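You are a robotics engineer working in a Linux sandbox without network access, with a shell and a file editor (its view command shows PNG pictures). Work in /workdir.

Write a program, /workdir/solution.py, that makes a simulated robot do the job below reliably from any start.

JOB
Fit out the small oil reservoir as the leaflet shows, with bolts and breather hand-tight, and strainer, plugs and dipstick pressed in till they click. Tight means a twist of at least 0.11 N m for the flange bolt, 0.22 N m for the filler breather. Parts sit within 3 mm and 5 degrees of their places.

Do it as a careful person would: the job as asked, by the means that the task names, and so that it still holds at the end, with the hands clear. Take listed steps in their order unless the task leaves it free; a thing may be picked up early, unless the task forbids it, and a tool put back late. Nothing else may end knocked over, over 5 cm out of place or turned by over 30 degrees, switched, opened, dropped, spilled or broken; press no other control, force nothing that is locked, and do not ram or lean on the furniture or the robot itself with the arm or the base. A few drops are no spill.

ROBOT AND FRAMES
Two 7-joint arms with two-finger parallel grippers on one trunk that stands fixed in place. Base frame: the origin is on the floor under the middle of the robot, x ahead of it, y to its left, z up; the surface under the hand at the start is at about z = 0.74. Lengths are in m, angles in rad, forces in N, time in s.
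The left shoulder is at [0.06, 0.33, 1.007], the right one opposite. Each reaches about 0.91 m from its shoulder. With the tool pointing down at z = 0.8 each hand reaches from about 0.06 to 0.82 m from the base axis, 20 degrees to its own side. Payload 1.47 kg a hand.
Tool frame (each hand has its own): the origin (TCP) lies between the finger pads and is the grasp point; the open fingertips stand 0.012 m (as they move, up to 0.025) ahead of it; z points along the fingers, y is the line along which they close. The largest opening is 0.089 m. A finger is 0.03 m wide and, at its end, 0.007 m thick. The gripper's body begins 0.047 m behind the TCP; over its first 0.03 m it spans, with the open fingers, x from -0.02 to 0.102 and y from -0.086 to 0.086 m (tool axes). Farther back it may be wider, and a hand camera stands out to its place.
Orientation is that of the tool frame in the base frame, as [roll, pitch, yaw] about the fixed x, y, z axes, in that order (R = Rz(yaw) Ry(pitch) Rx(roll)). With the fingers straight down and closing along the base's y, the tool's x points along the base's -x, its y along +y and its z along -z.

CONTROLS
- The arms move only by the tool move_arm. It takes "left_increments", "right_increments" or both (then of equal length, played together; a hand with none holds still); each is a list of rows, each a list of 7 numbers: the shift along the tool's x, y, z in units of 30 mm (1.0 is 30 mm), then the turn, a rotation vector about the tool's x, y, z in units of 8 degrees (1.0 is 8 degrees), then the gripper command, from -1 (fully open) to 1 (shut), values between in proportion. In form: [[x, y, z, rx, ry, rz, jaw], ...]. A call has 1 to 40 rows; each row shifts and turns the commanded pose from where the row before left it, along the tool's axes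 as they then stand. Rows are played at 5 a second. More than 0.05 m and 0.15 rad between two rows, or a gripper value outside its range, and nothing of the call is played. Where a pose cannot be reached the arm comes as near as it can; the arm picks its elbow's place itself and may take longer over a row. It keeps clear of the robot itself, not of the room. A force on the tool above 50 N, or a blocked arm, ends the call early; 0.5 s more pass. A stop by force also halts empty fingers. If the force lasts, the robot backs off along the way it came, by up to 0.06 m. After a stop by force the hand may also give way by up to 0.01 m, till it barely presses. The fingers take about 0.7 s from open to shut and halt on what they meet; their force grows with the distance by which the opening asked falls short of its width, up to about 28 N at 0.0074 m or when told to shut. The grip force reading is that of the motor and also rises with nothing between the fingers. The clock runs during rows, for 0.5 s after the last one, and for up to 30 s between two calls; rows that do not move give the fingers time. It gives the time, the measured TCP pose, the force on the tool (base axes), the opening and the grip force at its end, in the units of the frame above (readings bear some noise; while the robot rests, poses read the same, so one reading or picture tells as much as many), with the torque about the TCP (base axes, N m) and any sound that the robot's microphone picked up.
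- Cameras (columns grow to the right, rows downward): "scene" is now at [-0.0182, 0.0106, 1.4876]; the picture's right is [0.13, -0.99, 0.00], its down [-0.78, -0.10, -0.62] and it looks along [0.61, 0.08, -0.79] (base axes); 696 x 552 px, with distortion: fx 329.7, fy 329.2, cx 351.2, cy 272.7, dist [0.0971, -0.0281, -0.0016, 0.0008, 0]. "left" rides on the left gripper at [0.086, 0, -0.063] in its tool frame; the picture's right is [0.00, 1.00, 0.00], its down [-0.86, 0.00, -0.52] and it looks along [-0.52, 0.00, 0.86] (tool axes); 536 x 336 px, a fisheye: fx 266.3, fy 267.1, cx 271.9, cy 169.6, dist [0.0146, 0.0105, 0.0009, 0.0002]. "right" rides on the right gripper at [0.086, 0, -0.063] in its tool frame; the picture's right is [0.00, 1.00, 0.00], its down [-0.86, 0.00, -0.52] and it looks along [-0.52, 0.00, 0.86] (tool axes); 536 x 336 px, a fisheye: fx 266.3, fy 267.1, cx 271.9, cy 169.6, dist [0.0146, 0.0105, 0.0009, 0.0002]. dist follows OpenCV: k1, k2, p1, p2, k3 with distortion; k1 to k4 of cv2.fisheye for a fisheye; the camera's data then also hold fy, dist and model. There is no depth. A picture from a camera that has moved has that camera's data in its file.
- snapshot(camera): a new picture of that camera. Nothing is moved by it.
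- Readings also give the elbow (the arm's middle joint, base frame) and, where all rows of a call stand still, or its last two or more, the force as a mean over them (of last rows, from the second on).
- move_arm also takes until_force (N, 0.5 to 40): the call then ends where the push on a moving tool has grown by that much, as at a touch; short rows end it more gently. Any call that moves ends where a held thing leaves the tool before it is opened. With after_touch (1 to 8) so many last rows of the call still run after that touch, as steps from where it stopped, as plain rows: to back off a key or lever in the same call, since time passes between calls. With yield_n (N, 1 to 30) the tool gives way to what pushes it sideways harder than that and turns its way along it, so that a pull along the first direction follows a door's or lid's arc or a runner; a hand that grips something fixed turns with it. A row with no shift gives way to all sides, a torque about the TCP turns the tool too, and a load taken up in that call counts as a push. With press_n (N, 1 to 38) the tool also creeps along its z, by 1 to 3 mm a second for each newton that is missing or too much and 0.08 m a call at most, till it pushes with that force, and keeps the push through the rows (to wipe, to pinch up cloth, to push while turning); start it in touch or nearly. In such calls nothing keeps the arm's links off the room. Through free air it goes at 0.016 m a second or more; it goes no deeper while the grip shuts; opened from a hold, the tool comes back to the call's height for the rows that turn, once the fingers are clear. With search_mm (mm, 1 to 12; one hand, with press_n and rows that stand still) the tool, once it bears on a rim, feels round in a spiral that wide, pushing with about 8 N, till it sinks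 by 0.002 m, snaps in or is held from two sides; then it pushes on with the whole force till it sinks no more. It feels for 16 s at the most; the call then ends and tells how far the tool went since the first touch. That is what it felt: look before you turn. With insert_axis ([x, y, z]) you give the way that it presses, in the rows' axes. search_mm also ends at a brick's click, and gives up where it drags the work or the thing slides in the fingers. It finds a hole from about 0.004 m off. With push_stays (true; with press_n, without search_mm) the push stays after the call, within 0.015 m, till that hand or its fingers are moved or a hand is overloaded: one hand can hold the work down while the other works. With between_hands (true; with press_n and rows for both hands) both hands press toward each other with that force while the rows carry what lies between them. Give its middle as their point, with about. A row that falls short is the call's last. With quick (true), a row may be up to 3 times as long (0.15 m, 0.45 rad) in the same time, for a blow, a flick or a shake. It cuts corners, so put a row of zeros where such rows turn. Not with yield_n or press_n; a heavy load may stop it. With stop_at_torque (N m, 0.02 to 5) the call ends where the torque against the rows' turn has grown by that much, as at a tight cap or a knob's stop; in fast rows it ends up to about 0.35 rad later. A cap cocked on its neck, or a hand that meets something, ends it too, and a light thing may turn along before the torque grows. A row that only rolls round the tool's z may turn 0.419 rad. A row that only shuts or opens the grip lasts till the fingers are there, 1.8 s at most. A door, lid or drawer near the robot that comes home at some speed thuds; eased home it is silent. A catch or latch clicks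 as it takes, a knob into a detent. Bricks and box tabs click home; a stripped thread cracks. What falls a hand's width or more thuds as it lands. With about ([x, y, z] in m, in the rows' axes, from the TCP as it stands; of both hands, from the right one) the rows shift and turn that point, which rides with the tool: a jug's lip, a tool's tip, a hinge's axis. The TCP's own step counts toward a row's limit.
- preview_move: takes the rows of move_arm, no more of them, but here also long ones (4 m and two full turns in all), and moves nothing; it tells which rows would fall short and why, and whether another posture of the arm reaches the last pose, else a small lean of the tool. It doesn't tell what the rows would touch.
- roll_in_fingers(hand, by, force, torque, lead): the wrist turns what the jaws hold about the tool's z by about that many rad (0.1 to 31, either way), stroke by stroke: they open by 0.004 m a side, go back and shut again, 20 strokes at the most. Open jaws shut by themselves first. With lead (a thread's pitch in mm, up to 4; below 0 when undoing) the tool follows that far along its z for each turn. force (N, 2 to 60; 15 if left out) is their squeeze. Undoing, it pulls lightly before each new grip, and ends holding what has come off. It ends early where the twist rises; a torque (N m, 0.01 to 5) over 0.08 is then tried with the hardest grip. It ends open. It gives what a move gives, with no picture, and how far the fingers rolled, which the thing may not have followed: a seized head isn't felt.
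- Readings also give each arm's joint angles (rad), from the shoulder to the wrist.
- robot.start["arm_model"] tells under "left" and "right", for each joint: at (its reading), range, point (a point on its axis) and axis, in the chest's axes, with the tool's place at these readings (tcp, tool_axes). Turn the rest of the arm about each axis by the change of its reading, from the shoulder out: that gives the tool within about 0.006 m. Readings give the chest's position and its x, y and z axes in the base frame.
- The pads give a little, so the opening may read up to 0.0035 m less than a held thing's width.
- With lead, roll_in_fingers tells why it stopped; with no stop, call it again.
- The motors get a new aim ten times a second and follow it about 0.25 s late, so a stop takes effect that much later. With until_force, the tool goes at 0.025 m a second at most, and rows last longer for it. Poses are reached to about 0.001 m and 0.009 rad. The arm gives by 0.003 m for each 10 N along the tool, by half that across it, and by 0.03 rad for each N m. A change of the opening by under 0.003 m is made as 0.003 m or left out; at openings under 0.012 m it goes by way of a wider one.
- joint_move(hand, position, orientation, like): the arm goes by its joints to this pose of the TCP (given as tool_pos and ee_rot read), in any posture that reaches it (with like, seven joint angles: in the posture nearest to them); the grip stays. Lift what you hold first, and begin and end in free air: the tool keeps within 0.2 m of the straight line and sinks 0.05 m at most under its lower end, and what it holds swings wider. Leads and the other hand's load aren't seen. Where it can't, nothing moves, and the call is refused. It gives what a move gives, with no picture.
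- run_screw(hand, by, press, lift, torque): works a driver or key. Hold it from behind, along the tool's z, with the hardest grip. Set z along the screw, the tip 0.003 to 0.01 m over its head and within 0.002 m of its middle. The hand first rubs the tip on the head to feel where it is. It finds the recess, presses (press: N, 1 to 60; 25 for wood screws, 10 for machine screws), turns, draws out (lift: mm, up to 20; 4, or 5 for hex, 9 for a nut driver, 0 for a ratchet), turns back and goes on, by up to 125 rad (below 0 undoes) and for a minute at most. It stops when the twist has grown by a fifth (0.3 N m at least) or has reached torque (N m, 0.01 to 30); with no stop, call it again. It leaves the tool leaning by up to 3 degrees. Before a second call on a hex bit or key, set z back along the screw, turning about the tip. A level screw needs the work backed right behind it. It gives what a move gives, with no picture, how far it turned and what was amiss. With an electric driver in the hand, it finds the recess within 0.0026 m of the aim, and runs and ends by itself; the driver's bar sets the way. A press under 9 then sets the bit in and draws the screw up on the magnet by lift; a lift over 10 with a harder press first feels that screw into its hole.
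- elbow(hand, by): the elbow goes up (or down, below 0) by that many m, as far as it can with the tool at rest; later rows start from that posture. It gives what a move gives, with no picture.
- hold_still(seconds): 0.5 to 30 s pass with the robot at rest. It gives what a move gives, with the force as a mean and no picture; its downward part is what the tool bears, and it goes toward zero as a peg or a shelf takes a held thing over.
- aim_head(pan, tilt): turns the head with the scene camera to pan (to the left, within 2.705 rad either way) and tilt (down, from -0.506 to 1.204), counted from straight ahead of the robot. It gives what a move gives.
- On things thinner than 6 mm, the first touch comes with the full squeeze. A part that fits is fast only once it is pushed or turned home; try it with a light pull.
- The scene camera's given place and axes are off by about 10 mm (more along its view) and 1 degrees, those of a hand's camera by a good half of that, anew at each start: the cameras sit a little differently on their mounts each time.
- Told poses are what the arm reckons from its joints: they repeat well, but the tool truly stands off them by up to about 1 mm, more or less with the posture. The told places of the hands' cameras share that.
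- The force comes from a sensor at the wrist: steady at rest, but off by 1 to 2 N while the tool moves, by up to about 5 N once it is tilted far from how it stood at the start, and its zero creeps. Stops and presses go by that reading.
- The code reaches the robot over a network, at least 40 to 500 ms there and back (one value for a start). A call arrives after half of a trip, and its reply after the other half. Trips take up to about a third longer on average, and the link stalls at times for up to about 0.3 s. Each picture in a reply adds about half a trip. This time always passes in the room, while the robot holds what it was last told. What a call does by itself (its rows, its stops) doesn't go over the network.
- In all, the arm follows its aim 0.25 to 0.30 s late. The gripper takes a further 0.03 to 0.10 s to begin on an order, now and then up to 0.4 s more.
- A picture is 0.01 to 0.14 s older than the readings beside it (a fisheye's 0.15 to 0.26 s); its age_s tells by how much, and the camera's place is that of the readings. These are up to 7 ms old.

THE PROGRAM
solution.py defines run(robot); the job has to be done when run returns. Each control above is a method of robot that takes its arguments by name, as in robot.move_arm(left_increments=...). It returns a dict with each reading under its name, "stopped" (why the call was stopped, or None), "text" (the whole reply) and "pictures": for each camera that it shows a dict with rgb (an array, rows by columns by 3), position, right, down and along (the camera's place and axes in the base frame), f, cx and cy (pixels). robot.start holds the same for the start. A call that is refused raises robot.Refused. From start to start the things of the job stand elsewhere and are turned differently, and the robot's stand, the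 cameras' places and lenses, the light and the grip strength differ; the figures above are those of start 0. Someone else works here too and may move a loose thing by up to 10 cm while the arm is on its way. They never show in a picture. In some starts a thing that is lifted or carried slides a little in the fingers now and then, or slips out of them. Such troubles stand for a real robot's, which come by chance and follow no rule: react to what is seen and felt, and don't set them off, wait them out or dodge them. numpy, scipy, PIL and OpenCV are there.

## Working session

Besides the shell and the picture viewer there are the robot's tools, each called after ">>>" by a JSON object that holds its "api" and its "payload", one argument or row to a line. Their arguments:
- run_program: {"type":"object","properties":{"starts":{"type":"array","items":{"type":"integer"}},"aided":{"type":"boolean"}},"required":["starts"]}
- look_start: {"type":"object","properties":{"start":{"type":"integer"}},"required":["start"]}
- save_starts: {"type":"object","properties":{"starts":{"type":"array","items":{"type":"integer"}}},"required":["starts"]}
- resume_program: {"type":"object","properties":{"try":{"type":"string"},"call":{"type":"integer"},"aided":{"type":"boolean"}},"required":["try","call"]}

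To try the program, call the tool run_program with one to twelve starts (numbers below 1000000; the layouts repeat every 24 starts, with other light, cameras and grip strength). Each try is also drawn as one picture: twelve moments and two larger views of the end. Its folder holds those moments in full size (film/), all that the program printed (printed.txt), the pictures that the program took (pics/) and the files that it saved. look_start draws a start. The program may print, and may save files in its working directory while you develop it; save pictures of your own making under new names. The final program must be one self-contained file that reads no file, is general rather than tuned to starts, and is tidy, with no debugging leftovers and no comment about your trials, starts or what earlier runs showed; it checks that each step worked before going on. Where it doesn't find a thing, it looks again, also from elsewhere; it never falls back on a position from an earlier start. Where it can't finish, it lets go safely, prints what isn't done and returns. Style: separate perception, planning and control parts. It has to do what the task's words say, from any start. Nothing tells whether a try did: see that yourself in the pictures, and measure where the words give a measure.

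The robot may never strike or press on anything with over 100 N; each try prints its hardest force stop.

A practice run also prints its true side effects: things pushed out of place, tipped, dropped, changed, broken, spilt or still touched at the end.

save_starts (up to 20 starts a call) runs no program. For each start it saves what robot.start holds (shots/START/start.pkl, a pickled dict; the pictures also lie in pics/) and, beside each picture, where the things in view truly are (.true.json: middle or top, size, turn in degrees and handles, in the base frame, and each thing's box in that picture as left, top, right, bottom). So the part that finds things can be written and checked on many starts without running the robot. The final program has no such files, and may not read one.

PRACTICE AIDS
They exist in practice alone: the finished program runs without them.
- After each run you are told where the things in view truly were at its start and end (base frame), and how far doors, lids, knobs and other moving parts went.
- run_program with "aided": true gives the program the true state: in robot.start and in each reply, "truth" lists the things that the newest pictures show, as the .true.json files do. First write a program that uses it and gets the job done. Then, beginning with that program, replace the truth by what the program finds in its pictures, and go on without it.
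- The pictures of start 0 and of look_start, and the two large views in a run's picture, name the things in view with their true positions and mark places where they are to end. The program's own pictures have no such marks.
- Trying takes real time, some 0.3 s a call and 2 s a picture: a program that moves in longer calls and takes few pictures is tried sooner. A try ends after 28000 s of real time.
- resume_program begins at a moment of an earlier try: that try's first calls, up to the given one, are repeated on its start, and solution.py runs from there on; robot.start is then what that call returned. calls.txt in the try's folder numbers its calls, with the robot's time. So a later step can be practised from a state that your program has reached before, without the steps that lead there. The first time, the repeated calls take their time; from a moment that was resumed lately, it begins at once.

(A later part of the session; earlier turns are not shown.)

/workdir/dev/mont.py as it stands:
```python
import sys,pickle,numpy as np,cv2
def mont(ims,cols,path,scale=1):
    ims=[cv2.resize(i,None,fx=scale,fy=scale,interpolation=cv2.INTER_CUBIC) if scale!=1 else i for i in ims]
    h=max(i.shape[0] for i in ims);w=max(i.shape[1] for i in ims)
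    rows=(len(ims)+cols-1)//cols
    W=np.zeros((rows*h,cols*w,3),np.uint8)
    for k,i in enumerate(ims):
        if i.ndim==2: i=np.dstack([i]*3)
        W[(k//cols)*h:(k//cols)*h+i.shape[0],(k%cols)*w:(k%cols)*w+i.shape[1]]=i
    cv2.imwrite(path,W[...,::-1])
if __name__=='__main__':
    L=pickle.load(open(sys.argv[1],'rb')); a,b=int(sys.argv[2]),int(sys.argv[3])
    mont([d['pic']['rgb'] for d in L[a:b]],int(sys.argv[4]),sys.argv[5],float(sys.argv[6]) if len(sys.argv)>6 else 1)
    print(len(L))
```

```bash
cd /workdir && cat src/a_geometry.py src/b_shapes.py
```

```text
"""Fit out the oil reservoir: strainer, gasket, cover, bolts, screen, breather, plugs, dipstick.

The file has five parts: geometry, the known shapes, perception, planning, control, and then
the job that ties them together. Lengths are in m and angles in rad.
"""
from dataclasses import dataclass, field, replace
from functools import lru_cache

import cv2
import numpy as np
from scipy import ndimage
from scipy.optimize import least_squares
from scipy.spatial.transform import Rotation

MM = 0.001
DEG = np.pi / 180
UP = np.array([0.0, 0.0, 1.0])


class Trouble(Exception):
    """A step did not go as planned; whoever catches this looks again and retries."""


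# ======================================================================================
# Geometry
# ======================================================================================

def unit(v):
    return v / np.maximum(np.linalg.norm(v, axis=-1, keepdims=True), 1e-12)


def wrap(angle, period=2 * np.pi):
    return (angle + period / 2) % period - period / 2


def bearing(v):
    return np.arctan2(v[..., 1], v[..., 0])


def level(angle):
    """The level unit vector with this bearing."""
    return np.stack([np.cos(angle), np.sin(angle), np.zeros_like(angle)], -1)


def turn(rotvec):
    return Rotation.from_rotvec(rotvec).as_matrix()


def rotvec_of(matrix):
    return Rotation.from_matrix(matrix).as_rotvec()


def about_z(angle):
    return turn(np.multiply.outer(angle, UP))


def grid(*axes):
    """All combinations of the given values, one to a row."""
    return np.stack(np.meshgrid(*axes, indexing="ij"), -1).reshape(-1, len(axes))


def span(low, high, step):
    """Evenly spaced values from low to high, at most step apart."""
    return np.linspace(low, high, int(np.ceil((high - low) / step - 1e-9)) + 1)


@dataclass(frozen=True, eq=False)
class Frame:
    """A rigid placement: where the origin is and how the axes (columns) point."""
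    at: np.ndarray
    axes: np.ndarray = field(default_factory=lambda: np.eye(3))

    def out(self, points):
        return points @ self.axes.T + self.at

    def into(self, points):
        return (points - self.at) @ self.axes

    def __matmul__(self, other):
        return Frame(self.out(other.at), self.axes @ other.axes)

    def inverse(self):
        return Frame(-self.at @ self.axes, self.axes.T)

    def moved(self, shift, rotvec=(0, 0, 0)):
        return Frame(self.at + shift, turn(rotvec) @ self.axes)

    @property
    def axis(self):
        return self.axes[:, 2]

    @property
    def tilt(self):
        return np.arccos(np.clip(self.axes[2, 2], -1, 1))

    @property
    def yaw(self):
        return bearing(self.axes[:, 0])


# A tool pose is [x, y, z, heading, lean]. The jaws always close along a level line. The heading
# is the bearing of the camera's side of the hand; with a lean above 0 the fingers point that way.

def tool_axes(poses):
    poses = np.asarray(poses)
    ahead, lean = level(poses[..., 3]), poses[..., 4, None]
    x = ahead * np.cos(lean) + UP * np.sin(lean)
    z = ahead * np.sin(lean) - UP * np.cos(lean)
    return np.stack([x, np.cross(z, x), z], -1)


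def tool_frame(pose):
    return Frame(np.array(pose[:3], float), tool_axes(pose))


def pose_of(frame):
    heading = bearing(frame.axes[:, 1]) + np.pi / 2
    return np.r_[frame.at, wrap(heading), np.arctan2(frame.axis @ level(heading), -frame.axis[2])]


def poses_holding(local, targets, headings, leans):
    """Tool poses that put the points `local` (tool axes) at `targets`."""
    poses = np.zeros((len(headings), 5))
    poses[:, 3], poses[:, 4] = headings, leans
    poses[:, :3] = targets - (tool_axes(poses) @ np.asarray(local)[..., None])[..., 0]
    return poses


def raised(poses, height):
    return poses + np.multiply.outer(height, [0, 0, 1, 0, 0])


class Solid:
    """A convex body between two level outlines; a round one has no upright edges."""

    def __init__(self, bottom, top, round_=False):
        self.bottom, self.top, self.round = bottom, top, round_
        self.corners = np.vstack([bottom, top])
        sides = unit(np.cross(np.roll(bottom, -1, 0) - bottom, top - bottom))
        self.normals = np.vstack([sides, UP, -UP])
        self.offsets = np.r_[(sides * bottom).sum(1), top[0, 2], -bottom[0, 2]]

    def hides(self, points, eye):
        """Which points this body hides from the eye."""
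        closing = unit(eye - points) @ self.normals.T
        with np.errstate(divide="ignore", invalid="ignore"):
            meets = (self.offsets - points @ self.normals.T) / closing
        enters = np.where(closing < 0, meets, 0).max(1).clip(0)
        leaves = np.where(closing >= 0, meets, np.inf).min(1)
        return leaves - enters > 0.5 * MM

    def edges(self):
        """Its edges as (starts, ends) of straight pieces."""
        rims = [(rim, np.roll(rim, -1, 0)) for rim in (self.bottom, self.top)]
        return rims if self.round else rims + [(self.bottom, self.top)]

    def flanks(self, eye):
        """The two lines at which a round body's side turns away from the eye."""
        low, high = self.bottom.mean(0), self.top.mean(0)
        r_low, r_high = np.linalg.norm(self.bottom[0] - low), np.linalg.norm(self.top[0] - high)
        r_eye = r_low + (r_high - r_low) * (eye[2] - low[2]) / (high[2] - low[2])
        cosine = r_eye / max(np.linalg.norm((eye - low)[:2]), 1e-9)
        if abs(cosine) >= 1:
            return np.zeros((0, 3)), np.zeros((0, 3))
        outward = level(bearing(eye - low) + np.arccos(cosine) * np.array([-1, 1]))
        return low + r_low * outward, high + r_high * outward


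def ring(radius, z, x=0, y=0, count=None):
    """A level outline; all arguments in mm."""
    count = count or int(np.clip(radius * 3, 20, 60))
    return (level(np.arange(count) * 2 * np.pi / count) * radius + [x, y, z]) * MM


def drum(radius, z0, z1, x=0, y=0, top_radius=None):
    bottom = ring(radius, z0, x, y)
    return Solid(bottom, ring(top_radius or radius, z1, x, y, len(bottom)), round_=True)


def hexagon(across_flats, z0, z1):
    """A hexagonal prism with two of its flats facing along y."""
    return Solid(*(ring(across_flats / np.sqrt(3), z, count=6) for z in (z0, z1)))


def block(x0, x1, y0, y1, z0, z1):
    return Solid(*(np.array([[x0, y0, z], [x1, y0, z], [x1, y1, z], [x0, y1, z]]) * MM for z in (z0, z1)))


def sample_lines(starts, ends, step):
    """Points along straight pieces, with each point's direction and the length it stands for."""
    lengths = np.linalg.norm(ends - starts, axis=1)
    counts = np.maximum(1, np.round(lengths / step)).astype(int)
    line = np.repeat(np.arange(len(starts)), counts)
    along = (np.arange(len(line)) - np.repeat(np.cumsum(counts) - counts, counts) + 0.5) / counts[line]
    return (starts[line] + along[:, None] * (ends - starts)[line], unit(ends - starts)[line],
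            (lengths / counts)[line])


class Shape:
    """Solids, with further outlines (holes, rings) on their faces. z is the axis, upward as fitted."""

    def __init__(self, solids, marks=(), drawn=None, step=2 * MM):
        self.solids, self.step = solids, step
        self.drawn = solids if drawn is None else drawn
        lines = [edge for solid in self.drawn for edge in solid.edges()]
        lines += [(mark, np.roll(mark, -1, 0)) for mark in marks]
        self.samples = sample_lines(*(np.vstack(ends) for ends in zip(*lines)), step)
        self.corners = np.vstack([solid.corners for solid in solids])
        self.radius = np.linalg.norm(self.corners, axis=1).max()

    def hides(self, points, eye):
        return np.any([solid.hides(points, eye) for solid in self.solids], 0)

    def outline(self, eye):
        """Points, directions and lengths of the edges that show from the eye (own axes)."""
        samples = self.samples
        flanks = [solid.flanks(eye) for solid in self.drawn if solid.round]
        if flanks:
            extra = sample_lines(*(np.vstack(ends) for ends in zip(*flanks)), self.step)
            samples = [np.concatenate(pair) for pair in zip(samples, extra)]
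        shown = ~self.hides(samples[0], eye)
        return [values[shown] for values in samples]


# ======================================================================================
# The known shapes (mm)
# ======================================================================================

BOLT_HOLES = [(50.8, 46.8), (-50.8, -46.8), (50.8, -46.8), (-50.8, 46.8)]    # crosswise
DOWELS = [(55, 0), (-55, 0)]
BLUE_PORT, RED_PORT, DIPSTICK_PORT = (43.8, -103.8), (-43.8, -103.8), (0, 103.7)
BENCH_BELOW_FLANGE = 136 * MM

# The reservoir's origin is the middle of its flange's face.
FLANGE = block(-66, 66, -62, 62, -5, 0)
PORTS = [drum(14.2, -5, 7.3, *BLUE_PORT), drum(11.8, -5, 7.3, *RED_PORT), drum(10.5, -5, 10.4, *DIPSTICK_PORT)]
TANK = Shape(
    [FLANGE, *PORTS, block(-87, 87, -135, 135, -136, -5), *(drum(3, 0, 13.4, *at) for at in DOWELS),
     block(-104, 104, -152, 152, -136, -124), block(-98, -87, -12, 12, -136, -105),
     block(-26, 26, 135, 148, -100, -35)],
    drawn=[],
    marks=[FLANGE.top, ring(42, 0), *(ring(5.1, 0, *at) for at in BOLT_HOLES), *(port.top for port in PORTS),
           ring(9.7, 7.3, *BLUE_PORT), ring(7.2, 7.3, *RED_PORT), ring(7.9, 10.4, *DIPSTICK_PORT),
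           ring(20.3, -4.9, *BLUE_PORT), ring(17.9, -4.9, *RED_PORT)], step=3 * MM)

# Loose things have their origin half way up their axis.
PLATE_HOLES = [*(ring(5.5, 0, *at) for at in BOLT_HOLES), *(ring(3.6, 0, *at) for at in DOWELS)]
SHAPES = {
    "strainer": Shape([drum(21, -40, 25), hexagon(22, 25, 40)], step=3 * MM),
    "gasket": Shape([block(-66, 66, -62, 62, -1.5, 1.5)],
                    [hole + 1.5 * MM * UP for hole in [ring(42, 0), *PLATE_HOLES]], step=4 * MM),
    "cover": Shape([block(-66, 66, -62, 62, -13, -10), drum(16.5, -10, 13)],
                   [ring(12, 13), ring(27, -9.9), *(hole - 10 * MM * UP for hole in PLATE_HOLES)], step=4 * MM),
    "bolt": Shape([drum(5, -11.75, -0.25), drum(10.5, -0.25, 1.75), hexagon(17, 1.75, 11.75)]),
    "screen": Shape([drum(10.5, -18, 8), drum(15.5, 8, 18)], [ring(9.5, 18)]),
    "breather": Shape([drum(24, -23, -3), hexagon(46, -3, 12), drum(22, 12, 23, top_radius=17)], step=3 * MM),
    "blue plug": Shape([drum(9, -12, -2), drum(14, -2, 0), drum(12.5, 0, 12)]),
    "red plug": Shape([drum(6.5, -12, -2), drum(11.5, -2, 0), drum(9.75, 0, 12)]),
    "dipstick": Shape([drum(2.5, -56, 22), drum(7.5, 22, 32), drum(12, 32, 56)]),
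    "stand": Shape([drum(29, -50, -42), drum(10, -42, 50)], step=3 * MM),
    "holder": Shape([block(-90, 90, -46, 46, -11, 11)], step=5 * MM),
    "rest": Shape([block(-72, 72, -40, 40, -7, 7)]),
}

# The gripper, in its tool frame.
OPENING = 88.7 * MM
CAMERA_AT = np.array([0.086, 0.0, -0.063])
CAMERA_DIP = 31.2 * DEG


def fingertip(gap):
    """How far the fingertips stand ahead of the TCP at this opening."""
    return np.sqrt(0.055 ** 2 - (gap / 2 - 0.0089) ** 2) - 0.02984


@lru_cache(maxsize=None)
def finger_solids(gap_mm):
    """The fingers and their linkage, as the hand's camera sees them."""
    inner, tip, outer = gap_mm / 2, fingertip(gap_mm * MM) / MM, 51 + 0.4 * gap_mm
    pieces = [(15, inner, inner + 7.5, tip - 10, tip), (15, inner, inner + 13, tip - 32, tip - 10),
              (17, inner, inner + 24, tip - 48, tip - 32), (19, inner, outer, -110, tip - 48)]
    return [block(-x, x, *sorted((side * y0, side * y1)), z0, z1)
            for x, y0, y1, z0, z1 in pieces for side in (-1, 1)]


def skin(solids, step):
    """Points all over the faces of these blocks."""
    points = []
    for solid in solids:
        low, high = solid.corners.min(0), solid.corners.max(0)
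        cloud = grid(*(span(a, b, step) for a, b in zip(low, high)))
        points.append(cloud[(np.isclose(cloud, low) | np.isclose(cloud, high)).any(1)])
    return np.vstack(points)


HAND_BODY = skin([block(-30, 30, -52, 52, -80, -47), block(-38, 38, -52, 52, -150, -80),
                  block(-58, -38, -17, 17, -120, -78), block(30, 111, -16, 16, -110, -45),
                  block(-50, 50, -50, 50, -300, -150)], 16 * MM)


@lru_cache(maxsize=None)
def hand_cloud(gap_mm):
    fingers = finger_solids(gap_mm)
    return np.vstack([skin(fingers[:4], 7.5 * MM), skin(fingers[4:], 14 * MM), HAND_BODY])
```

```bash
cd /workdir && cat src/c_perception.py
```

```text
# ======================================================================================
# Perception
# ======================================================================================

class View:
    """One picture, with the camera's place and the things that stand in the camera's way."""
    BINS = 8

    def __init__(self, picture, tool=None, gap=OPENING, mount=None):
        self.rgb, self.lens, self.tool, self.gap = picture["rgb"], picture, tool, gap
        axes = np.c_[picture["right"], picture["down"], picture["along"]]
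        self.told = Frame(np.array(picture["position"], float), Rotation.from_matrix(axes).as_matrix())
        self.camera = self.told
        if mount is not None:
            self.mount(mount)
        self.size = np.array(self.rgb.shape[1::-1])
        self.image = cv2.GaussianBlur(np.log(self.rgb.astype(np.float32) + 24), (0, 0), 0.6)
        self._edges = None

    def mount(self, error):
        """Correct the camera's told place by a shift and a turn in its own axes."""
        self.camera = self.told @ Frame(error[:3], turn(error[3:]))

    def project(self, points):
        x, y, z = np.moveaxis(self.camera.into(points), -1, 0)
        k = self.lens["dist"]
        if len(k) == 4:
            off_axis = np.hypot(x, y) + 1e-12
            angle = np.arctan2(off_axis, z)
            scale = angle * np.polyval([*k[::-1], 1], angle ** 2) / off_axis
            u, v = x * scale, y * scale
        else:
            x, y = np.clip([x, y] / np.maximum(z, 1e-3), -1.6, 1.6)
            r2 = x * x + y * y
            scale = 1 + r2 * (k[0] + r2 * (k[1] + r2 * k[4]))
            u = x * scale + 2 * k[2] * x * y + k[3] * (r2 + 2 * x * x)
            v = y * scale + 2 * k[3] * x * y + k[2] * (r2 + 2 * y * y)
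        return np.stack([self.lens["f"] * u + self.lens["cx"], self.lens["fy"] * v + self.lens["cy"]], -1)

    def in_picture(self, pixels, border=4):
        centred = np.abs(pixels - (self.size - 1) / 2)
        return (centred < self.size / 2 - border).all(-1) & (centred.sum(-1) < self.size.sum() / 2 - 45)

    def behind_fingers(self, points):
        if self.tool is None:
            return np.zeros(len(points), bool)
        local, eye = self.tool.into(points), self.tool.into(self.camera.at)
        return np.any([solid.hides(local, eye) for solid in finger_solids(round(self.gap / MM))], 0)

    def sample(self, image, pixels):
        pixels = pixels.astype(np.float32)
        return cv2.remap(image, pixels[..., 0], pixels[..., 1], cv2.INTER_LINEAR, borderMode=cv2.BORDER_REPLICATE)

    @property
    def edges(self):
        """For each of BINS directions, how clear an edge across it is at each pixel (0 to 1)."""
        if self._edges is None:
            gx, gy = (cv2.Sobel(self.image, -1, *order, scale=1 / 8) for order in ((1, 0), (0, 1)))
            slopes = [np.sqrt(((np.cos(a) * gx + np.sin(a) * gy) ** 2).mean(2), dtype=np.float32)
                      for a in np.arange(self.BINS) * np.pi / self.BINS]
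            clear = [np.maximum(slope - 0.9 * slopes[i - self.BINS // 2] - 0.008, 0) for i, slope in enumerate(slopes)]
            self._edges = np.array([cv2.GaussianBlur(c / (c + 0.025), (0, 0), 0.7) for c in clear])
        return self._edges


@dataclass
class Trace:
    """A shape's outline as it should show in one view."""
    points: np.ndarray      # base frame
    pixels: np.ndarray
    normals: np.ndarray     # in the picture, across the edge
    lengths: np.ndarray     # pixels of edge that each point stands for
    slopes: np.ndarray      # pixels for each metre of shift, (n, 2, 3)


def trace(view, shape, frame, screens=()):
    """Project the outline; `screens` are (shape, frame) pairs that may hide parts of it."""
    points, directions, lengths = shape.outline(frame.into(view.camera.at))
    points, directions = frame.out(points), directions @ frame.axes.T
    pixels = view.project(points)
    shown = view.in_picture(pixels) & ~view.behind_fingers(points)
    for screen, place in screens:
        shown &= ~screen.hides(place.into(points), place.into(view.camera.at))
    points, directions, lengths, pixels = points[shown], directions[shown], lengths[shown], pixels[shown]
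    slopes = (view.project(points[:, None] + 1e-5 * np.eye(3)) - pixels[:, None]).transpose(0, 2, 1) / 1e-5
    along = (slopes @ directions[..., None])[..., 0]
    return Trace(points, pixels, unit(along[:, ::-1] * [1, -1]), lengths * np.linalg.norm(along, axis=1), slopes)


def edge_support(view, outline, shifts=np.zeros((1, 3))):
    """For each shift of the shape, the pixels of its outline that lie on a clear edge."""
    moved = outline.pixels[..., None] + outline.slopes @ shifts.T
    u, v = (np.clip(moved[:, i] + 0.5, 0, view.size[i] - 1).astype(np.int32) for i in (0, 1))
    bins = np.round(bearing(outline.normals) * view.BINS / np.pi).astype(int) % view.BINS
    return outline.lengths @ view.edges[bins[:, None], v, u]


def edge_offsets(view, outline, reach):
    """How far the picture's edge lies from each outline point, and how much to trust that."""
    steps = np.arange(-reach - 1, reach + 1.01, 0.5)
    across = outline.pixels[:, None] + steps[:, None] * outline.normals[:, None]
    along = (outline.normals[:, ::-1] * [1, -1])[:, None]
    profile = sum(view.sample(view.image, across + k * along) for k in (-1, 0, 1)) / 3
    slope = np.sqrt(((profile[:, 2:] - profile[:, :-2]) ** 2).mean(2))
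    before, here, after, steps = slope[:, :-2], slope[:, 1:-1], slope[:, 2:], steps[2:-2]
    merit = np.where((here >= before) & (here >= after), here / (here + 0.05), 0)
    pick = (merit / (1 + 0.5 * (steps / reach) ** 2)).argmax(1)
    before, here, after, merit = (a[np.arange(len(pick)), pick] for a in (before, here, after, merit))
    offsets = steps[pick] + 0.25 * (before - after) / np.minimum(before - 2 * here + after, -1e-6)
    return offsets, np.where(here > 0.015, merit, 0) * np.minimum(outline.lengths, 3)


def fit(views, shape, frame, freedoms, screens=(), reaches=(3, 2.5, 2, 1.5, 1.5)):
    """Move the shape onto the pictures' edges.

    Each row of `freedoms` is a shift and a turn (base axes) that it is about as likely to be off by.
    """
    total = np.zeros(len(freedoms))
    for reach in reaches:
        rows, offsets, weights = [], [], []
        for view in views:
            outline = trace(view, shape, frame, screens)
            if len(outline.points) > 5:
                pull = (outline.normals[:, None] @ outline.slopes)[:, 0]
                rows.append(np.c_[pull, np.cross(outline.points - frame.at, pull)] @ freedoms.T)
                found = edge_offsets(view, outline, reach)
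                offsets.append(found[0])
                weights.append(found[1])
        if not rows:
            break
        rows, offsets, weights = np.vstack(rows), np.concatenate(offsets), np.concatenate(weights)
        step = np.zeros(len(freedoms))
        for _ in range(4):
            trust = 0.3 * weights / (1 + ((offsets - rows @ step) / (0.4 * reach)) ** 2)
            step = np.linalg.solve((rows.T * trust) @ rows + np.eye(len(step)), rows.T @ (trust * offsets) - total)
        total += step
        frame = frame.moved(*np.split(step @ freedoms, 2))
    return frame


def find_tank(view, bench):
    """The reservoir's rough place in the scene picture: a bright flange round a dark opening."""
    step = 2 * MM
    x, y = np.meshgrid(span(-0.08, 0.08, step), span(-0.13, 0.13, step), indexing="ij")
    pattern = np.where((np.abs(x) < 0.066) & (np.abs(y) < 0.062), 1.0, 0.3) * (np.hypot(x, y) > 0.042)
    xs, ys = span(0.2, 0.95, step), span(-0.5, 0.5, step)
    plane = grid(xs, ys, [bench + BENCH_BELOW_FLANGE]).reshape(len(xs), len(ys), 3)
    blue = view.sample(view.rgb[..., 2].astype(np.float32), view.project(plane))
    match = cv2.matchTemplate(blue, pattern.astype(np.float32), cv2.TM_CCOEFF_NORMED)
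    i, j = np.unravel_index(np.argmax(match), match.shape)
    return Frame(plane[i + len(x) // 2, j + x.shape[1] // 2]), match[i, j]


def tank_in_view(view, guess):
    """The reservoir's place as this one view alone shows it, and the share of its edges found."""
    frame = guess
    for reach, step, yaws in ((0.03, 1.5 * MM, span(-8, 8, 2)), (0.006, 1 * MM, span(-1, 1, 1))):
        shifts = grid(span(-reach, reach, step), span(-reach, reach, step), [0])
        tries = [frame.moved(0, UP * yaw * DEG) for yaw in yaws]
        scores = np.array([edge_support(view, trace(view, TANK, place), shifts) for place in tries])
        i, j = np.unravel_index(scores.argmax(), scores.shape)
        frame = tries[i].moved(shifts[j])
    frame = fit([view], TANK, frame, np.diag([0.01] * 3 + [0.03] * 3), reaches=(5, 4, 3, 2, 1.5, 1.5))
    outline = trace(view, TANK, frame)
    return frame, edge_support(view, outline)[0] / max(outline.lengths.sum(), 1)


def calibrate(views, sightings, guess, height_doubt):
    """The camera's mounting error and the reservoir's place that best explain all sightings."""
    points = TANK.samples[0][::8]
    seen = [view.project(frame.out(points)) for view, frame in zip(views, sightings)]
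    doubts = np.array([0.005] * 3 + [0.012] * 3 + [0.05, 0.05, height_doubt, 0.2])

    def misfit(x):
        tank = Frame(guess.at + x[6:9], about_z(x[9]))
        for view in views:
            view.mount(x[:6])
        errors = [(view.project(tank.out(points)) - pixels).ravel() for view, pixels in zip(views, seen)]
        return np.r_[np.concatenate(errors) * 0.4, x / doubts]

    best = least_squares(misfit, np.zeros(10), x_scale=1e-3)
    error = np.sqrt(np.mean(misfit(best.x)[:-10] ** 2)) / 0.4
    return best.x[:6], Frame(guess.at + best.x[6:9], about_z(best.x[9])), error
```

```bash
cd /workdir && cat src/e_planning.py src/g_control.py
```

```text
# ======================================================================================
# Planning
# ======================================================================================

class Arm:
    """One arm's kinematics, with the elbow kept up."""
    FREE = [0, 1, 3, 4, 5, 6]
    MAX_SWING = 165 * DEG       # of the heading, from straight away from the shoulder

    def __init__(self, name, start):
        model = start["arm_model"][name]
        chest = Frame(np.array(start["chest position"]), np.array(start["chest axes"]).T)
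        self.name, self.zero, self.limits = name, np.array(model["at"]), np.array(model["range"])
        self.points, self.axes = chest.out(np.array(model["point"])), unit(np.array(model["axis"]) @ chest.axes.T)
        self.tool = chest @ Frame(np.array(model["tcp"]), Rotation.from_matrix(np.array(model["tool_axes"]).T).as_matrix())
        self.shoulder, self.sense = self.points[0], np.sign(self.axes[0, 2])
        self.side = np.sign(self.shoulder[1])

    def outward(self, points):
        return bearing(points[..., :3] - self.shoulder)

    def swing(self, poses):
        return wrap(poses[..., 3] - self.outward(poses))

    def distance(self, point):
        return np.linalg.norm((point[..., :3] - self.shoulder)[..., :2], axis=-1)

    def forward(self, angles):
        """The TCP, the tool's axes, and each joint's point and axis, for rows of joint angles."""
        turns = turn(((angles - self.zero)[..., None] * self.axes).reshape(-1, 3)).reshape(-1, 7, 3, 3)
        axes, shift = np.tile(np.eye(3), (len(angles), 1, 1)), np.zeros((len(angles), 3))
        joint_points, joint_axes = [], []
        for i in range(7):
            joint_points.append(axes @ self.points[i] + shift)
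            joint_axes.append(axes @ self.axes[i])
            axes = axes @ turns[:, i]
            shift = joint_points[-1] - axes @ self.points[i]
        return axes @ self.tool.at + shift, axes @ self.tool.axes, np.stack(joint_points, 1), np.stack(joint_axes, 1)

    def solve(self, poses):
        """Joint angles for these poses, and the strain of each (infinite where out of reach)."""
        wanted = tool_axes(poses)
        angles = np.tile([0, 0.3, 0, 1.8, 0, 1.1, 0], (len(poses), 1))
        angles[:, 0], angles[:, 6] = self.sense * self.outward(poses), -self.sense * self.swing(poses)
        low, high = self.limits.T + [[0.08], [-0.08]]
        low[3], low[5] = 0.62, 0.2      # short of the stretched arm and the stretched wrist
        todo = np.arange(len(poses))
        for _ in range(18):
            at, axes, joint_points, joint_axes = self.forward(angles[todo])
            error = np.c_[poses[todo, :3] - at, 0.15 * np.cross(axes, wanted[todo], axis=1).sum(2)]
            off = np.linalg.norm(error, axis=1) > 0.5 * MM
            slopes = np.concatenate([np.cross(joint_axes, at[:, None] - joint_points), 0.3 * joint_axes], 2)
            slopes, todo = slopes[off][:, self.FREE], todo[off]
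            if not len(todo):
                break
            step = np.linalg.solve(slopes @ slopes.transpose(0, 2, 1) + 1e-4 * np.eye(6), slopes @ error[off, :, None])[..., 0]
            angles[todo[:, None], self.FREE] += step * 0.5 / np.maximum(np.abs(step).max(1, keepdims=True), 0.5)
            angles = np.clip(angles, low, high)
        strain = (2 * np.maximum(1.0 - angles[:, 3], 0) + np.maximum(angles[:, 3] - 2.7, 0)
                  + 2 * np.maximum(0.45 - angles[:, 5], 0) + np.maximum(np.abs(angles[:, 6]) - 2.3, 0))
        strain[todo] = np.inf
        strain[np.abs(self.swing(poses)) > self.MAX_SWING] = np.inf
        return angles, strain

    def forearm(self, angles):
        """Points on the underside of the wrist and forearm."""
        joints = self.forward(angles)[2]
        middles = joints[:, 5, None] + np.linspace(0, 1, 6)[:, None] * (joints[:, 3] - joints[:, 5])[:, None]
        ball = np.vstack([ring(60, -15, count=8), ring(35, -50, count=6), [[0, 0, -0.06]]])
        return (middles[:, :, None] + ball).reshape(len(angles), -1, 3)


class Terrain:
    """How high things stand over each spot, padded by each of MARGINS (sideways, upward)."""
    CELL, CORNER, CELLS = 2.5 * MM, np.array([-0.05, -0.95]), (520, 760)
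    TIGHT, SNUG, EASY, WIDE = range(4)
    MARGINS = [(0, 1 * MM), (5 * MM, 3 * MM), (10 * MM, 6 * MM), (17.5 * MM, 20 * MM)]

    def __init__(self, bench, obstacles):
        self.bench = bench
        tops = np.zeros(self.CELLS, np.float32)
        pieces = [frame.out(solid.corners) for shape, frame in obstacles for solid in shape.solids]
        for corners in sorted(pieces, key=lambda corners: corners[:, 2].max()):
            cells = np.round((corners[:, :2] - self.CORNER) / self.CELL).astype(np.int32)
            cv2.fillConvexPoly(tops, cv2.convexHull(cells[:, ::-1].copy()), float(corners[:, 2].max()))
        self.layers = []
        for sideways, upward in self.MARGINS:
            disc = cv2.getStructuringElement(cv2.MORPH_ELLIPSE, (2 * round(sideways / self.CELL) + 1,) * 2)
            self.layers.append(np.maximum(cv2.dilate(tops, disc) + upward, bench))
        self.layers[self.WIDE] = np.maximum(self.layers[self.WIDE], bench + 25 * MM)

    def height(self, points, layer):
        i, j = (np.clip((points[..., k] - self.CORNER[k]) / self.CELL + 0.5, 0, self.CELLS[k] - 1).astype(np.int32)
                for k in (0, 1))
        return self.layers[layer][i, j]

    def room(self, points, layer):
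        """The least height of each set of points over the terrain; below 0 they run into it."""
        return (points[..., 2] - self.height(points, layer)).min(-1)

    def rise_needed(self, poses, cloud):
        """How far each pose has to be raised for this cloud (tool axes) to travel freely."""
        return np.maximum(-self.room(clouds_at(poses, cloud), self.WIDE), 0)


def clouds_at(poses, cloud):
    return (cloud.astype(np.float32) @ tool_axes(poses).astype(np.float32).transpose(0, 2, 1)
            + poses[:, None, :3].astype(np.float32))


def plan_route(arm, terrain, start, goal, cloud):
    """The poses of a way from over `start` to over `goal` that clears the terrain.

    The start's heading is counted on from the bearing of the arm, so that it tells the way round.
    """
    def with_swing(pose, swing):
        return np.r_[pose[:3], swing, pose[4]]

    def drawn_in(pose, distance):
        nearer = pose.copy()
        nearer[:2] = (arm.shoulder + level(arm.outward(pose)) * min(distance, arm.distance(pose)))[:2]
        return nearer

    first, last = with_swing(start, start[3] - arm.outward(start)), with_swing(goal, arm.swing(goal))
    middle = (first + last) / 2
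    level_middle = middle * [1, 1, 1, 1, 0]
    best = None
    for stops in ([], [drawn_in(middle, 0.55)], [drawn_in(level_middle, 0.5)],
                  [drawn_in(first, arm.distance(first) - 0.12), drawn_in(last, arm.distance(last) - 0.12)]):
        corners = [first, *stops, last]
        poses = np.vstack([np.linspace(a, b, 2 + int(np.linalg.norm((b - a) * [1, 1, 1, 0.13, 0.3]) / 0.012))[:-1]
                           for a, b in zip(corners, corners[1:])] + [last])
        poses[:, 3] += arm.outward(poses)
        poses[:, 2] = upper_hull(ndimage.maximum_filter1d(poses[:, 2] + terrain.rise_needed(poses, cloud), 3))
        misses = np.isinf(arm.solve(poses[::2])[1]).sum()
        if best is None or misses < best[0]:
            best = misses, poses
        if not misses:
            break
    return best[1]


def upper_hull(values):
    """The lowest arch that lies over all these values."""
    knots = [0]
    while knots[-1] < len(values) - 1:
        rest = np.arange(knots[-1] + 1, len(values))
        knots.append(rest[np.argmax((values[rest] - values[knots[-1]]) / (rest - knots[-1]))])
    return np.interp(np.arange(len(values)), knots, values[knots])


def plan_view(arm, terrain, now, target, distance, slant, earlier=(), sightlines=None):
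    """A pose from which the hand's camera shows the target, from another side than `earlier` eyes."""
    swing, lean, scale, aside = grid(span(-160, 160, 20) * DEG, span(-15, 60, 15) * DEG,
                                     [1, 1.3, 1.7], np.array([0, -14, 14]) * DEG).T
    dip = CAMERA_DIP + aside
    local = CAMERA_AT + distance * scale[:, None] * np.c_[-np.sin(dip), 0 * dip, np.cos(dip)]
    poses = poses_holding(local, target, arm.outward(target) + swing, lean)
    eyes = poses[:, :3] + tool_axes(poses) @ CAMERA_AT
    towards = unit(eyes - target)
    cost = (1.5 * np.abs(np.arccos(towards[:, 2]) - slant) + 1.5 * (scale - 1) + np.abs(aside) + 0.2 * np.abs(lean)
            + 0.1 * np.abs(arm.swing(poses) - arm.swing(now)) + 0.5 * np.linalg.norm(poses[:, :3] - now[:3], axis=1))
    for eye in earlier:
        cost += 3 * np.maximum(45 * DEG - np.arccos(np.clip(towards @ unit(eye - target), -1, 1)), 0)
    rays = target + span(0.02, 0.2, 0.01)[:, None] * towards[:, None]
    cost += 4 * ((sightlines or terrain).room(rays, Terrain.SNUG) < 0)
    angles, strain = arm.solve(poses)
    for i in np.argsort(cost + strain):
        if np.isinf(strain[i]):
            break
        if (not terrain.rise_needed(poses[[i]], hand_cloud(89))[0]
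                and terrain.room(arm.forearm(angles[[i]]), Terrain.WIDE)[0] > 0):
            return poses[i]
    return None


# ======================================================================================
# Control
# ======================================================================================

class Slipped(Trouble):
    """What the hand held has left it."""


class Hand:
    """One arm with its gripper, wrist sensor and camera."""

    def __init__(self, link, name):
        self.link, self.name, self.arm = link, name, Arm(name, link.reading)
        self.jaw = -1.0
        self.mount = np.zeros(6)        # the camera's mounting error
        self.tank = None                # where this hand finds the reservoir
        self.load = None                # points of what it holds, in tool axes
        self.home = np.r_[self.arm.shoulder[:2] + [0.2, 0.22 * self.arm.side], 1.1, self.arm.side * 48 * DEG, 0]

    def read(self, key):
        return np.array(self.link.reading[f"{self.name}_{key}"])

    @property
    def tool(self):
        return Frame(self.read("tool_pos"), Rotation.from_euler("xyz", self.read("ee_rot")).as_matrix())

    @property
    def gap(self):
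        return float(self.read("finger_gap"))

    @property
    def pose(self):
        """The tool's pose, its heading counted the way round that the wrist has really turned."""
        pose = pose_of(self.tool)
        swing, wrist = self.arm.swing(pose), -self.arm.sense * self.read("joint angles")[6]
        if abs(swing) > 100 * DEG and abs(wrist) > 1:
            swing = wrist + wrap(swing - wrist)
        pose[3] = self.arm.outward(pose) + swing
        return pose

    @property
    def cloud(self):
        hand = hand_cloud(round(self.gap / MM))
        return hand if self.load is None else np.vstack([hand, self.load])

    def play(self, rows, **options):
        """Play rows of shifts (m) and turns (rad) in tool axes."""
        rows = [[*(row[:3] / 0.03).tolist(), *(row[3:] / (8 * DEG)).tolist(), self.jaw] for row in np.array(rows, float)]
        for first in range(0, len(rows), 40):
            reply = self.link.call("move_arm", **{f"{self.name}_increments": rows[first:first + 40]}, **options)
            if reply["stopped"]:
                break
        if self.load is not None and self.gap < 1.5 * MM:
            self.load = None
            raise Slipped(f"the {self.name} hand lost what it held")
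        return reply

    def follow(self, poses, step=0.045, swing=0.14, **options):
        """Go through these poses, starting and ending gently, by at most `step` and `swing` a row."""
        poses = np.vstack([self.pose, poses])
        poses[:, 3] = np.unwrap(poses[:, 3])
        change = np.diff(poses, axis=0)
        effort = np.r_[0, np.cumsum(1e-9 + np.maximum(np.linalg.norm(change[:, :3], axis=1) / step,
                                                      np.linalg.norm(change[:, 3:], axis=1) / swing))]
        pace = np.ones(int(np.ceil(effort[-1] + 0.5)))
        if len(pace) > 2:
            pace = np.r_[0.35, 0.75, pace[2:], 0.75, 0.35]
        marks = np.cumsum(pace) * effort[-1] / pace.sum()
        frames = [self.tool, *map(tool_frame, np.array([np.interp(marks, effort, column) for column in poses.T]).T)]
        steps = [a.inverse() @ b for a, b in zip(frames, frames[1:])]
        return self.play([np.r_[s.at, rotvec_of(s.axes)] for s in steps], **options)

    def miss(self, pose):
        """How far the fingers are from where this pose puts them."""
        probes = np.array([[0, 0, 0.02], [0.03, 0, 0.02]])
        return np.linalg.norm(self.tool.out(probes) - tool_frame(pose).out(probes), axis=1).max()

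    def glide(self, poses, **options):
        """Follow the poses through free air, and make sure of arriving."""
        poses = np.atleast_2d(poses)
        if self.load is not None:
            options = {"step": 0.03, "swing": 0.12, **options}
        reply = self.follow(poses, **options)
        if reply["stopped"] or self.miss(poses[-1]) > 8 * MM:
            raise Trouble(f"the {self.name} arm did not get there: {reply['stopped'] or 'it fell short'}")

    def settle(self, pose):
        for _ in range(3):
            if self.miss(pose) < 0.5 * MM:
                break
            self.glide(pose)

    def travel(self, goal, terrain):
        """Rise, cross over the terrain and come down at the goal."""
        route = plan_route(self.arm, terrain, self.pose, goal, self.cloud)
        if route[0, 2] > self.pose[2] + 2 * MM:
            self.glide(route[0])
        self.glide(route)
        if route[-1, 2] > goal[2] + 1 * MM:
            self.glide(goal)

    def open(self, gap):
        self.load = None
        self.jaw = float(np.clip(1 - 2 * gap / OPENING, -1, 1))
        return self.play([np.zeros(6)])

    def shut(self):
        self.jaw = 1.0
        return self.play([np.zeros(6)])

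    def touch(self, depth, force=3, step=3 * MM):
        """Go straight down until something bears, by `depth` at most. Tells whether it did."""
        return bool(self.follow([raised(self.pose, -depth)], step=step, until_force=force)["stopped"])

    def unwind(self, pose):
        """Go by the joints to this pose in free air, with the elbow up and the wrist unwound."""
        orientation = Rotation.from_matrix(tool_axes(pose)).as_euler("xyz")
        self.link.call("joint_move", hand=self.name, position=pose[:3].tolist(), orientation=orientation.tolist(),
                       like=self.arm.solve(pose[None])[0][0].tolist())

    def look(self):
        picture = self.link.call("snapshot", camera=self.name)["pictures"][self.name]
        return View(picture, self.tool, self.gap, self.mount)


class Link:
    """The robot, with its latest readings and what its microphone has picked up."""

    def __init__(self, robot):
        self.robot, self.reading, self.sounds = robot, robot.start, []

    def call(self, control, **arguments):
        try:
            reply = getattr(self.robot, control)(**arguments)
        except self.robot.Refused as refusal:
            raise Trouble(f"{control} was refused: {refusal}") from refusal
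        if "clock" in reply:
            self.reading = reply
        if reply.get("heard"):
            self.sounds.append(reply["heard"])
        return reply
```

```bash
cd /workdir && cat dev/j_collect.py dev/rec.py dev/lib.py dev/build.sh
```

```text
NAMES={'suction strainer':'strainer','cork gasket':'gasket','cover plate':'cover','flange bolt':'bolt','filler screen':'screen','filler breather':'breather','blue port plug':'blue plug','red port plug':'red plug','dipstick':'dipstick','dipstick stand':'stand','bolt holder':'holder','gasket rest':'rest'}
def run(robot):
    link=Link(robot); hands=[Hand(link,n) for n in('left','right')]; bench=.74
    for h in hands: h.unwind(h.home)
    link.call('aim_head',pan=0.0,tilt=0.85); robot.tag='scene'
    scene=View(link.call('snapshot',camera='scene')['pictures']['scene'])
    rough,score=find_tank(scene,bench); print(rough.at,score)
    leaf=(Shape([block(190,600,-30,700,-136,135)]),rough)
    T=Terrain(bench,[(Shape([block(-400,600,-800,800,-136,-5)]),rough),(TANK,rough),leaf]); sight=Terrain(bench,[(TANK,rough)])
    for h in hands:
        views=[]; robot.tag='tank'
        for k in range(4):
            p=plan_view(h.arm,T,h.pose,rough.at,.19,25*DEG,[v.camera.at for v in views]); h.travel(p,T); views.append(h.look())
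        S=[tank_in_view(v,rough) for v in views]
        m,tank,e=calibrate(views,[s[0] for s in S],rough,.005); print(h.name,np.round([s[1] for s in S],2),np.round(m,4),np.round(tank.at,4),round(tank.yaw,4),round(e,2))
        h.shut(); at=tank.out(np.array([-.035,h.arm.side*.050,0]))
        p=poses_holding([0,0,fingertip(0)],at+[0,0,.012],[tank.yaw+(np.pi if 0 else 0)],[0])[0]
        h.travel(p,T); h.settle(p); ok=h.touch(.025,step=2*MM); z=h.tool.out(np.array([0,0,fingertip(0)]))[2]; print('touch',ok,round(z,4))
        h.glide(raised(h.pose,.05)); h.open(OPENING)
        m,tank,e=calibrate(views,[s[0] for s in S],Frame(np.r_[tank.at[:2],z]),.0004); print(h.name,np.round(m,4),np.round(tank.at,4),round(tank.yaw,4),round(e,2))
        h.mount=m; h.tank=tank; robot.tag='survey'
        for dx,dy in ([(-.17,.1),(-.12,.4),(.08,.35)] if h.name=='left' else [(-.17,-.1),(-.12,-.4),(.15,-.38),(.18,-.15)]):
            p=plan_view(h.arm,T,h.pose,tank.out(np.array([dx,dy,-.126])),.31,8*DEG,sightlines=sight); h.travel(p,T); h.look()
        h.travel(h.home,T)
    things={}
    for d in robot.log:
        for t in d['truth']:
            if t['name'] in NAMES:
                k=[k for k in things if k[0]==t['name'] and (t['name']!='flange bolt' or np.hypot(k[1]-t['centre'][0],k[2]-t['centre'][1])<.015)]
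                things[k[0] if k else (t['name'],*t['centre'][:2])]=t
    def frame(t):
        n=NAMES[t['name']]; R=about_z((t['yaw']+(90 if n in('gasket','cover','rest') else 0))*DEG)
        if n=='strainer': R=R@turn([0,np.pi/2,0])
        return SHAPES[n],Frame(np.array(t['centre']),R)
    obs=[(TANK,tank),(Shape([block(190,600,-30,700,-136,135)]),tank)]
    T=Terrain(bench,obs+[frame(t) for t in things.values()])
    cur=None
    for t in sorted(things.values(),key=lambda t:-t['centre'][1]):
        n=NAMES[t['name']]
        if n in('rest','holder','stand'): continue
        c=np.array(t['centre'])+([0,0,.04] if n=='dipstick' else 0); h=min(hands,key=lambda h:h.arm.distance(c))
        if cur and cur is not h: cur.travel(cur.home,T)
        cur=h; eyes=[]; robot.tag='close %s %.3f %.3f'%(n,*c[:2])
        sight=Terrain(bench,obs+[frame(u) for u in things.values() if np.linalg.norm(np.array(u['centre'])[:2]-c[:2])>.01])
        for k in range(2):
            p=plan_view(h.arm,T,h.pose,c,.2 if n in('gasket','cover') else .16,35*DEG,eyes,sight)
            if p is None: print('no view',n); break
            try: h.travel(p,T)
            except Trouble as e: print(n,e); h.glide(raised(h.pose,.1)); h.unwind(h.home); continue
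            eyes.append(h.look().camera.at)
    cur.travel(cur.home,T)


# ---------------------------------------------------------------- development recorder
import pickle as _pickle, time as _time
class _Recorder:
    def __init__(s,robot):
        s._r=robot; s.start=robot.start; s.Refused=robot.Refused; s.log=[]; s.last=robot.start; s.n=0; s.calls=open('trace.txt','w'); s.tag=''; s.truth=[]
    def __getattr__(s,name):
        def f(**k):
            s.n+=1
            try: r=getattr(s._r,name)(**k)
            except s.Refused as e:
                print(s.n,name,'REFUSED',e,file=s.calls,flush=True); raise
            if name=='snapshot':
                c=k['camera']; s.log.append(dict(pic=r['pictures'][c],cam=c,tag=s.tag,truth=r.get('truth'),state={a:b for a,b in s.last.items() if a not in('pictures','truth','arm_model','text')},n=s.n))
                print(s.n,'snapshot',c,'#%d'%(len(s.log)-1),s.tag,file=s.calls,flush=True)
            else:
                s.last=r; h=k.get('hand') or ('left' if 'left_increments' in k else 'right')
                o={a:(round(b,3) if isinstance(b,float) else b) for a,b in k.items() if 'increments' not in a and a not in('hand','like','position','orientation','insert_axis')}
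                x={a:str(b)[:110] for a,b in r.items() if b is not None and not a.startswith(('left_','right_','chest','head','pictures','truth','text','clock','stops so')) and 'joints allow' not in a}
                print(s.n,r['clock'],name[:5],h[0],len(k.get(h+'_increments',[])),o or '',r[h+'_tool_pos'],r[h+'_ee_rot'],'F',r[h+'_wrist_force'],'T',r[h+'_torque'],'g',r[h+'_finger_gap'],'q',np.round(r[h+'_joint angles'],1).tolist(),x or '',file=s.calls,flush=True)
            return r
        return f
_run=run
def run(robot):
    global REC
    REC=_Recorder(robot); t=_time.process_time()
    try: _run(REC)
    finally:
        _pickle.dump(REC.log,open('log.pkl','wb')); print('cpu',round(_time.process_time()-t),'pictures',len(REC.log))
import sys,glob,pickle,time,json
sys.path.insert(0,'/workdir/dev')
from mont import mont
for _f in sorted(glob.glob('/workdir/src/*.py')): exec(compile(open(_f).read(),_f,'exec'))
np.set_printoptions(precision=4,suppress=True,linewidth=200)
def mkview(d,mount=None):
    h=d['cam']
    if h=='scene': return View(d['pic'])
    st=d['state']; v=View(d['pic'],Frame(np.array(st[h+'_tool_pos']),Rotation.from_euler('xyz',st[h+'_ee_rot']).as_matrix()),st[h+'_finger_gap'],mount); v.d=d; return v
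def draw(v,items,scale=3,box=None,centre=None):
    im=cv2.resize(v.rgb,None,fx=scale,fy=scale,interpolation=cv2.INTER_CUBIC); allp=[]
    for shape,frame in items:
        for u in trace(v,shape,frame).pixels: cv2.circle(im,tuple(np.round(((u+.5)*scale-.5)*16).astype(int)),12,(0,255,0),-1,cv2.LINE_AA,4)
    if box is not None:
        c=v.project(items[0][1].at if centre is None else centre)*scale; im=cv2.getRectSubPix(im,(int(box*scale),int(box*scale)),tuple(map(float,c)))
    return im
#!/bin/bash
# build.sh [job file replacing the real job] ; "final" leaves the recorder out
cd /workdir
if [ "$1" = final ]; then cat src/*.py > solution.py
elif [ -n "$1" ]; then cat src/*.py $1 dev/rec.py > solution.py
else cat src/*.py dev/rec.py > solution.py; fi
python3 -c "import ast;ast.parse(open('/workdir/solution.py').read())"; wc -l solution.py
```

>>> {"api": "run_program", "payload": {
  "starts": [0,1],
  "aided": true
}}

```text
start 0: the program ran to its end; ended at 208 s after 118 calls; force stops 0; side effects: none; picture: runs/014_start0/film.png
truly, at the start (base frame, m): cork gasket middle [0.674, 0.404, 0.755], turned -58.0 degrees; cover plate middle [0.47, 0.355, 0.753], turned 141.0 degrees; filler screen middle [0.448, -0.094, 0.758], turned -160.0 degrees; suction strainer middle [0.484, 0.527, 0.761], turned -1.0 degrees; flange bolt middle [0.413, -0.244, 0.752], turned -174.0 degrees; flange bolt middle [0.691, -0.233, 0.752], turned 130.0 degrees; flange bolt middle [0.452, 0.065, 0.752], turned 52.0 degrees; filler breather middle [0.757, -0.223, 0.763], turned -28.0 degrees; red port plug middle [0.407, -0.179, 0.752], turned 13.0 degrees; blue port plug middle [0.471, -0.366, 0.752], turned 43.0 degrees; dipstick middle [0.634,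 -0.132, 0.808], turned -61.0 degrees; dipstick stand middle [0.634, -0.132, 0.79], turned -61.0 degrees; gasket rest middle [0.674, 0.404, 0.747], turned -58.0 degrees; bolt holder middle [0.514, -0.257, 0.751], turned -87.0 degrees
truly, at the end (base frame, m): cork gasket middle [0.674, 0.404, 0.755], turned -58.0 degrees; cover plate middle [0.47, 0.355, 0.753], turned 141.0 degrees; filler screen middle [0.448, -0.094, 0.758], turned -160.0 degrees; suction strainer middle [0.484, 0.527, 0.761], turned -1.0 degrees; flange bolt middle [0.413, -0.244, 0.752], turned -174.0 degrees; flange bolt middle [0.691, -0.233, 0.752], turned 130.0 degrees; flange bolt middle [0.452, 0.065, 0.752], turned 52.0 degrees; flange bolt middle [0.786, -0.014, 0.752], turned 175.0 degrees; filler breather middle [0.757, -0.223, 0.763], turned -28.0 degrees; red port plug middle [0.407, -0.179, 0.752], turned 13.0 degrees; blue port plug middle [0.471, -0.366, 0.752], turned 43.0 degrees; dipstick middle [0.634, -0.132, 0.808], turned -61.0 degrees
[0.65  0.108 0.876] 0.7715825
left [0.72 0.67 0.4  0.31] [-0.0066  0.0131  0.0073  0.0447  0.0217 -0.0154] [0.6236 0.0878 0.877 ] 0.0056 3.69
touch True 0.8754
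left [-0.0126  0.0246  0.0156  0.0821  0.042  -0.0329] [0.6236 0.0878 0.8762] 0.0081 3.73
right [0.73 0.67 0.77 0.8 ] [ 0.      0.0034  0.0064 -0.0021  0.0017 -0.0057] [0.6207 0.0901 0.874 ] 0.0079 0.53
touch True 0.8761
right [ 0.0005  0.007   0.0123 -0.0048  0.0011 -0.009 ] [0.6204 0.09   0.8747] 0.0053 0.62
cpu 4 pictures 40

start 1: the program ran to its end; ended at 231 s after 122 calls; force stops 0; side effects: none; picture: runs/014_start1/film.png
truly, at the start (base frame, m): cork gasket middle [0.611, 0.245, 0.755], turned -112.0 degrees; cover plate middle [0.433, 0.232, 0.753], turned -97.0 degrees; filler screen middle [0.548, -0.493, 0.758], turned 139.0 degrees; suction strainer middle [0.433, 0.37, 0.761], turned 159.0 degrees; flange bolt middle [0.409, 0.116, 0.752], turned 59.0 degrees; flange bolt middle [0.622, -0.308, 0.755], turned -112.0 degrees; flange bolt middle [0.432, -0.169, 0.752], turned -130.0 degrees; filler breather middle [0.426, -0.522, 0.763], turned 159.0 degrees; red port plug middle [0.435, -0.117, 0.752], turned -99.0 degrees; blue port plug middle [0.621, -0.213, 0.752], turned -96.0 degrees; dipstick middle [0.661, -0.305, 0.808], turned -101.0 degrees; gasket rest middle [0.611, 0.245, 0.747], turned -112.0 degrees
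truly, at the end (base frame, m): cork gasket middle [0.611, 0.245, 0.755], turned -112.0 degrees; cover plate middle [0.433, 0.232, 0.753], turned -97.0 degrees; filler screen middle [0.548, -0.493, 0.758], turned 139.0 degrees; suction strainer middle [0.433, 0.37, 0.761], turned 159.0 degrees; flange bolt middle [0.349, 0.132, 0.751], turned -7.0 degrees; flange bolt middle [0.622, -0.308, 0.755], turned -112.0 degrees; flange bolt middle [0.432, -0.169, 0.752], turned -130.0 degrees; filler breather middle [0.426, -0.522, 0.763], turned 159.0 degrees; red port plug middle [0.435, -0.117, 0.752], turned -99.0 degrees; blue port plug middle [0.621, -0.213, 0.752], turned -96.0 degrees; dipstick middle [0.661, -0.305, 0.808], turned -101.0 degrees
[ 0.582 -0.046  0.876] 0.73683846
left [0.74 0.79 0.76 0.79] [ 0.0045  0.0045  0.0039  0.008   0.0061 -0.0005] [ 0.5701 -0.0603  0.8757] 0.0005 0.22
touch True 0.8762
left [ 0.0092  0.0089  0.0078  0.0156  0.012  -0.0011] [ 0.5701 -0.0602  0.8759] 0.0005 0.23
right [0.49 0.51 0.38 0.41] [0.0005 0.0078 0.0137 0.031  0.0022 0.0242] [ 0.5712 -0.0615  0.8674] -0.0183 1.91
touch True 0.8759
right [0.001  0.014  0.0265 0.0555 0.0051 0.0428] [ 0.5712 -0.0617  0.8692] -0.0123 2.34
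cpu 4 pictures 40
```

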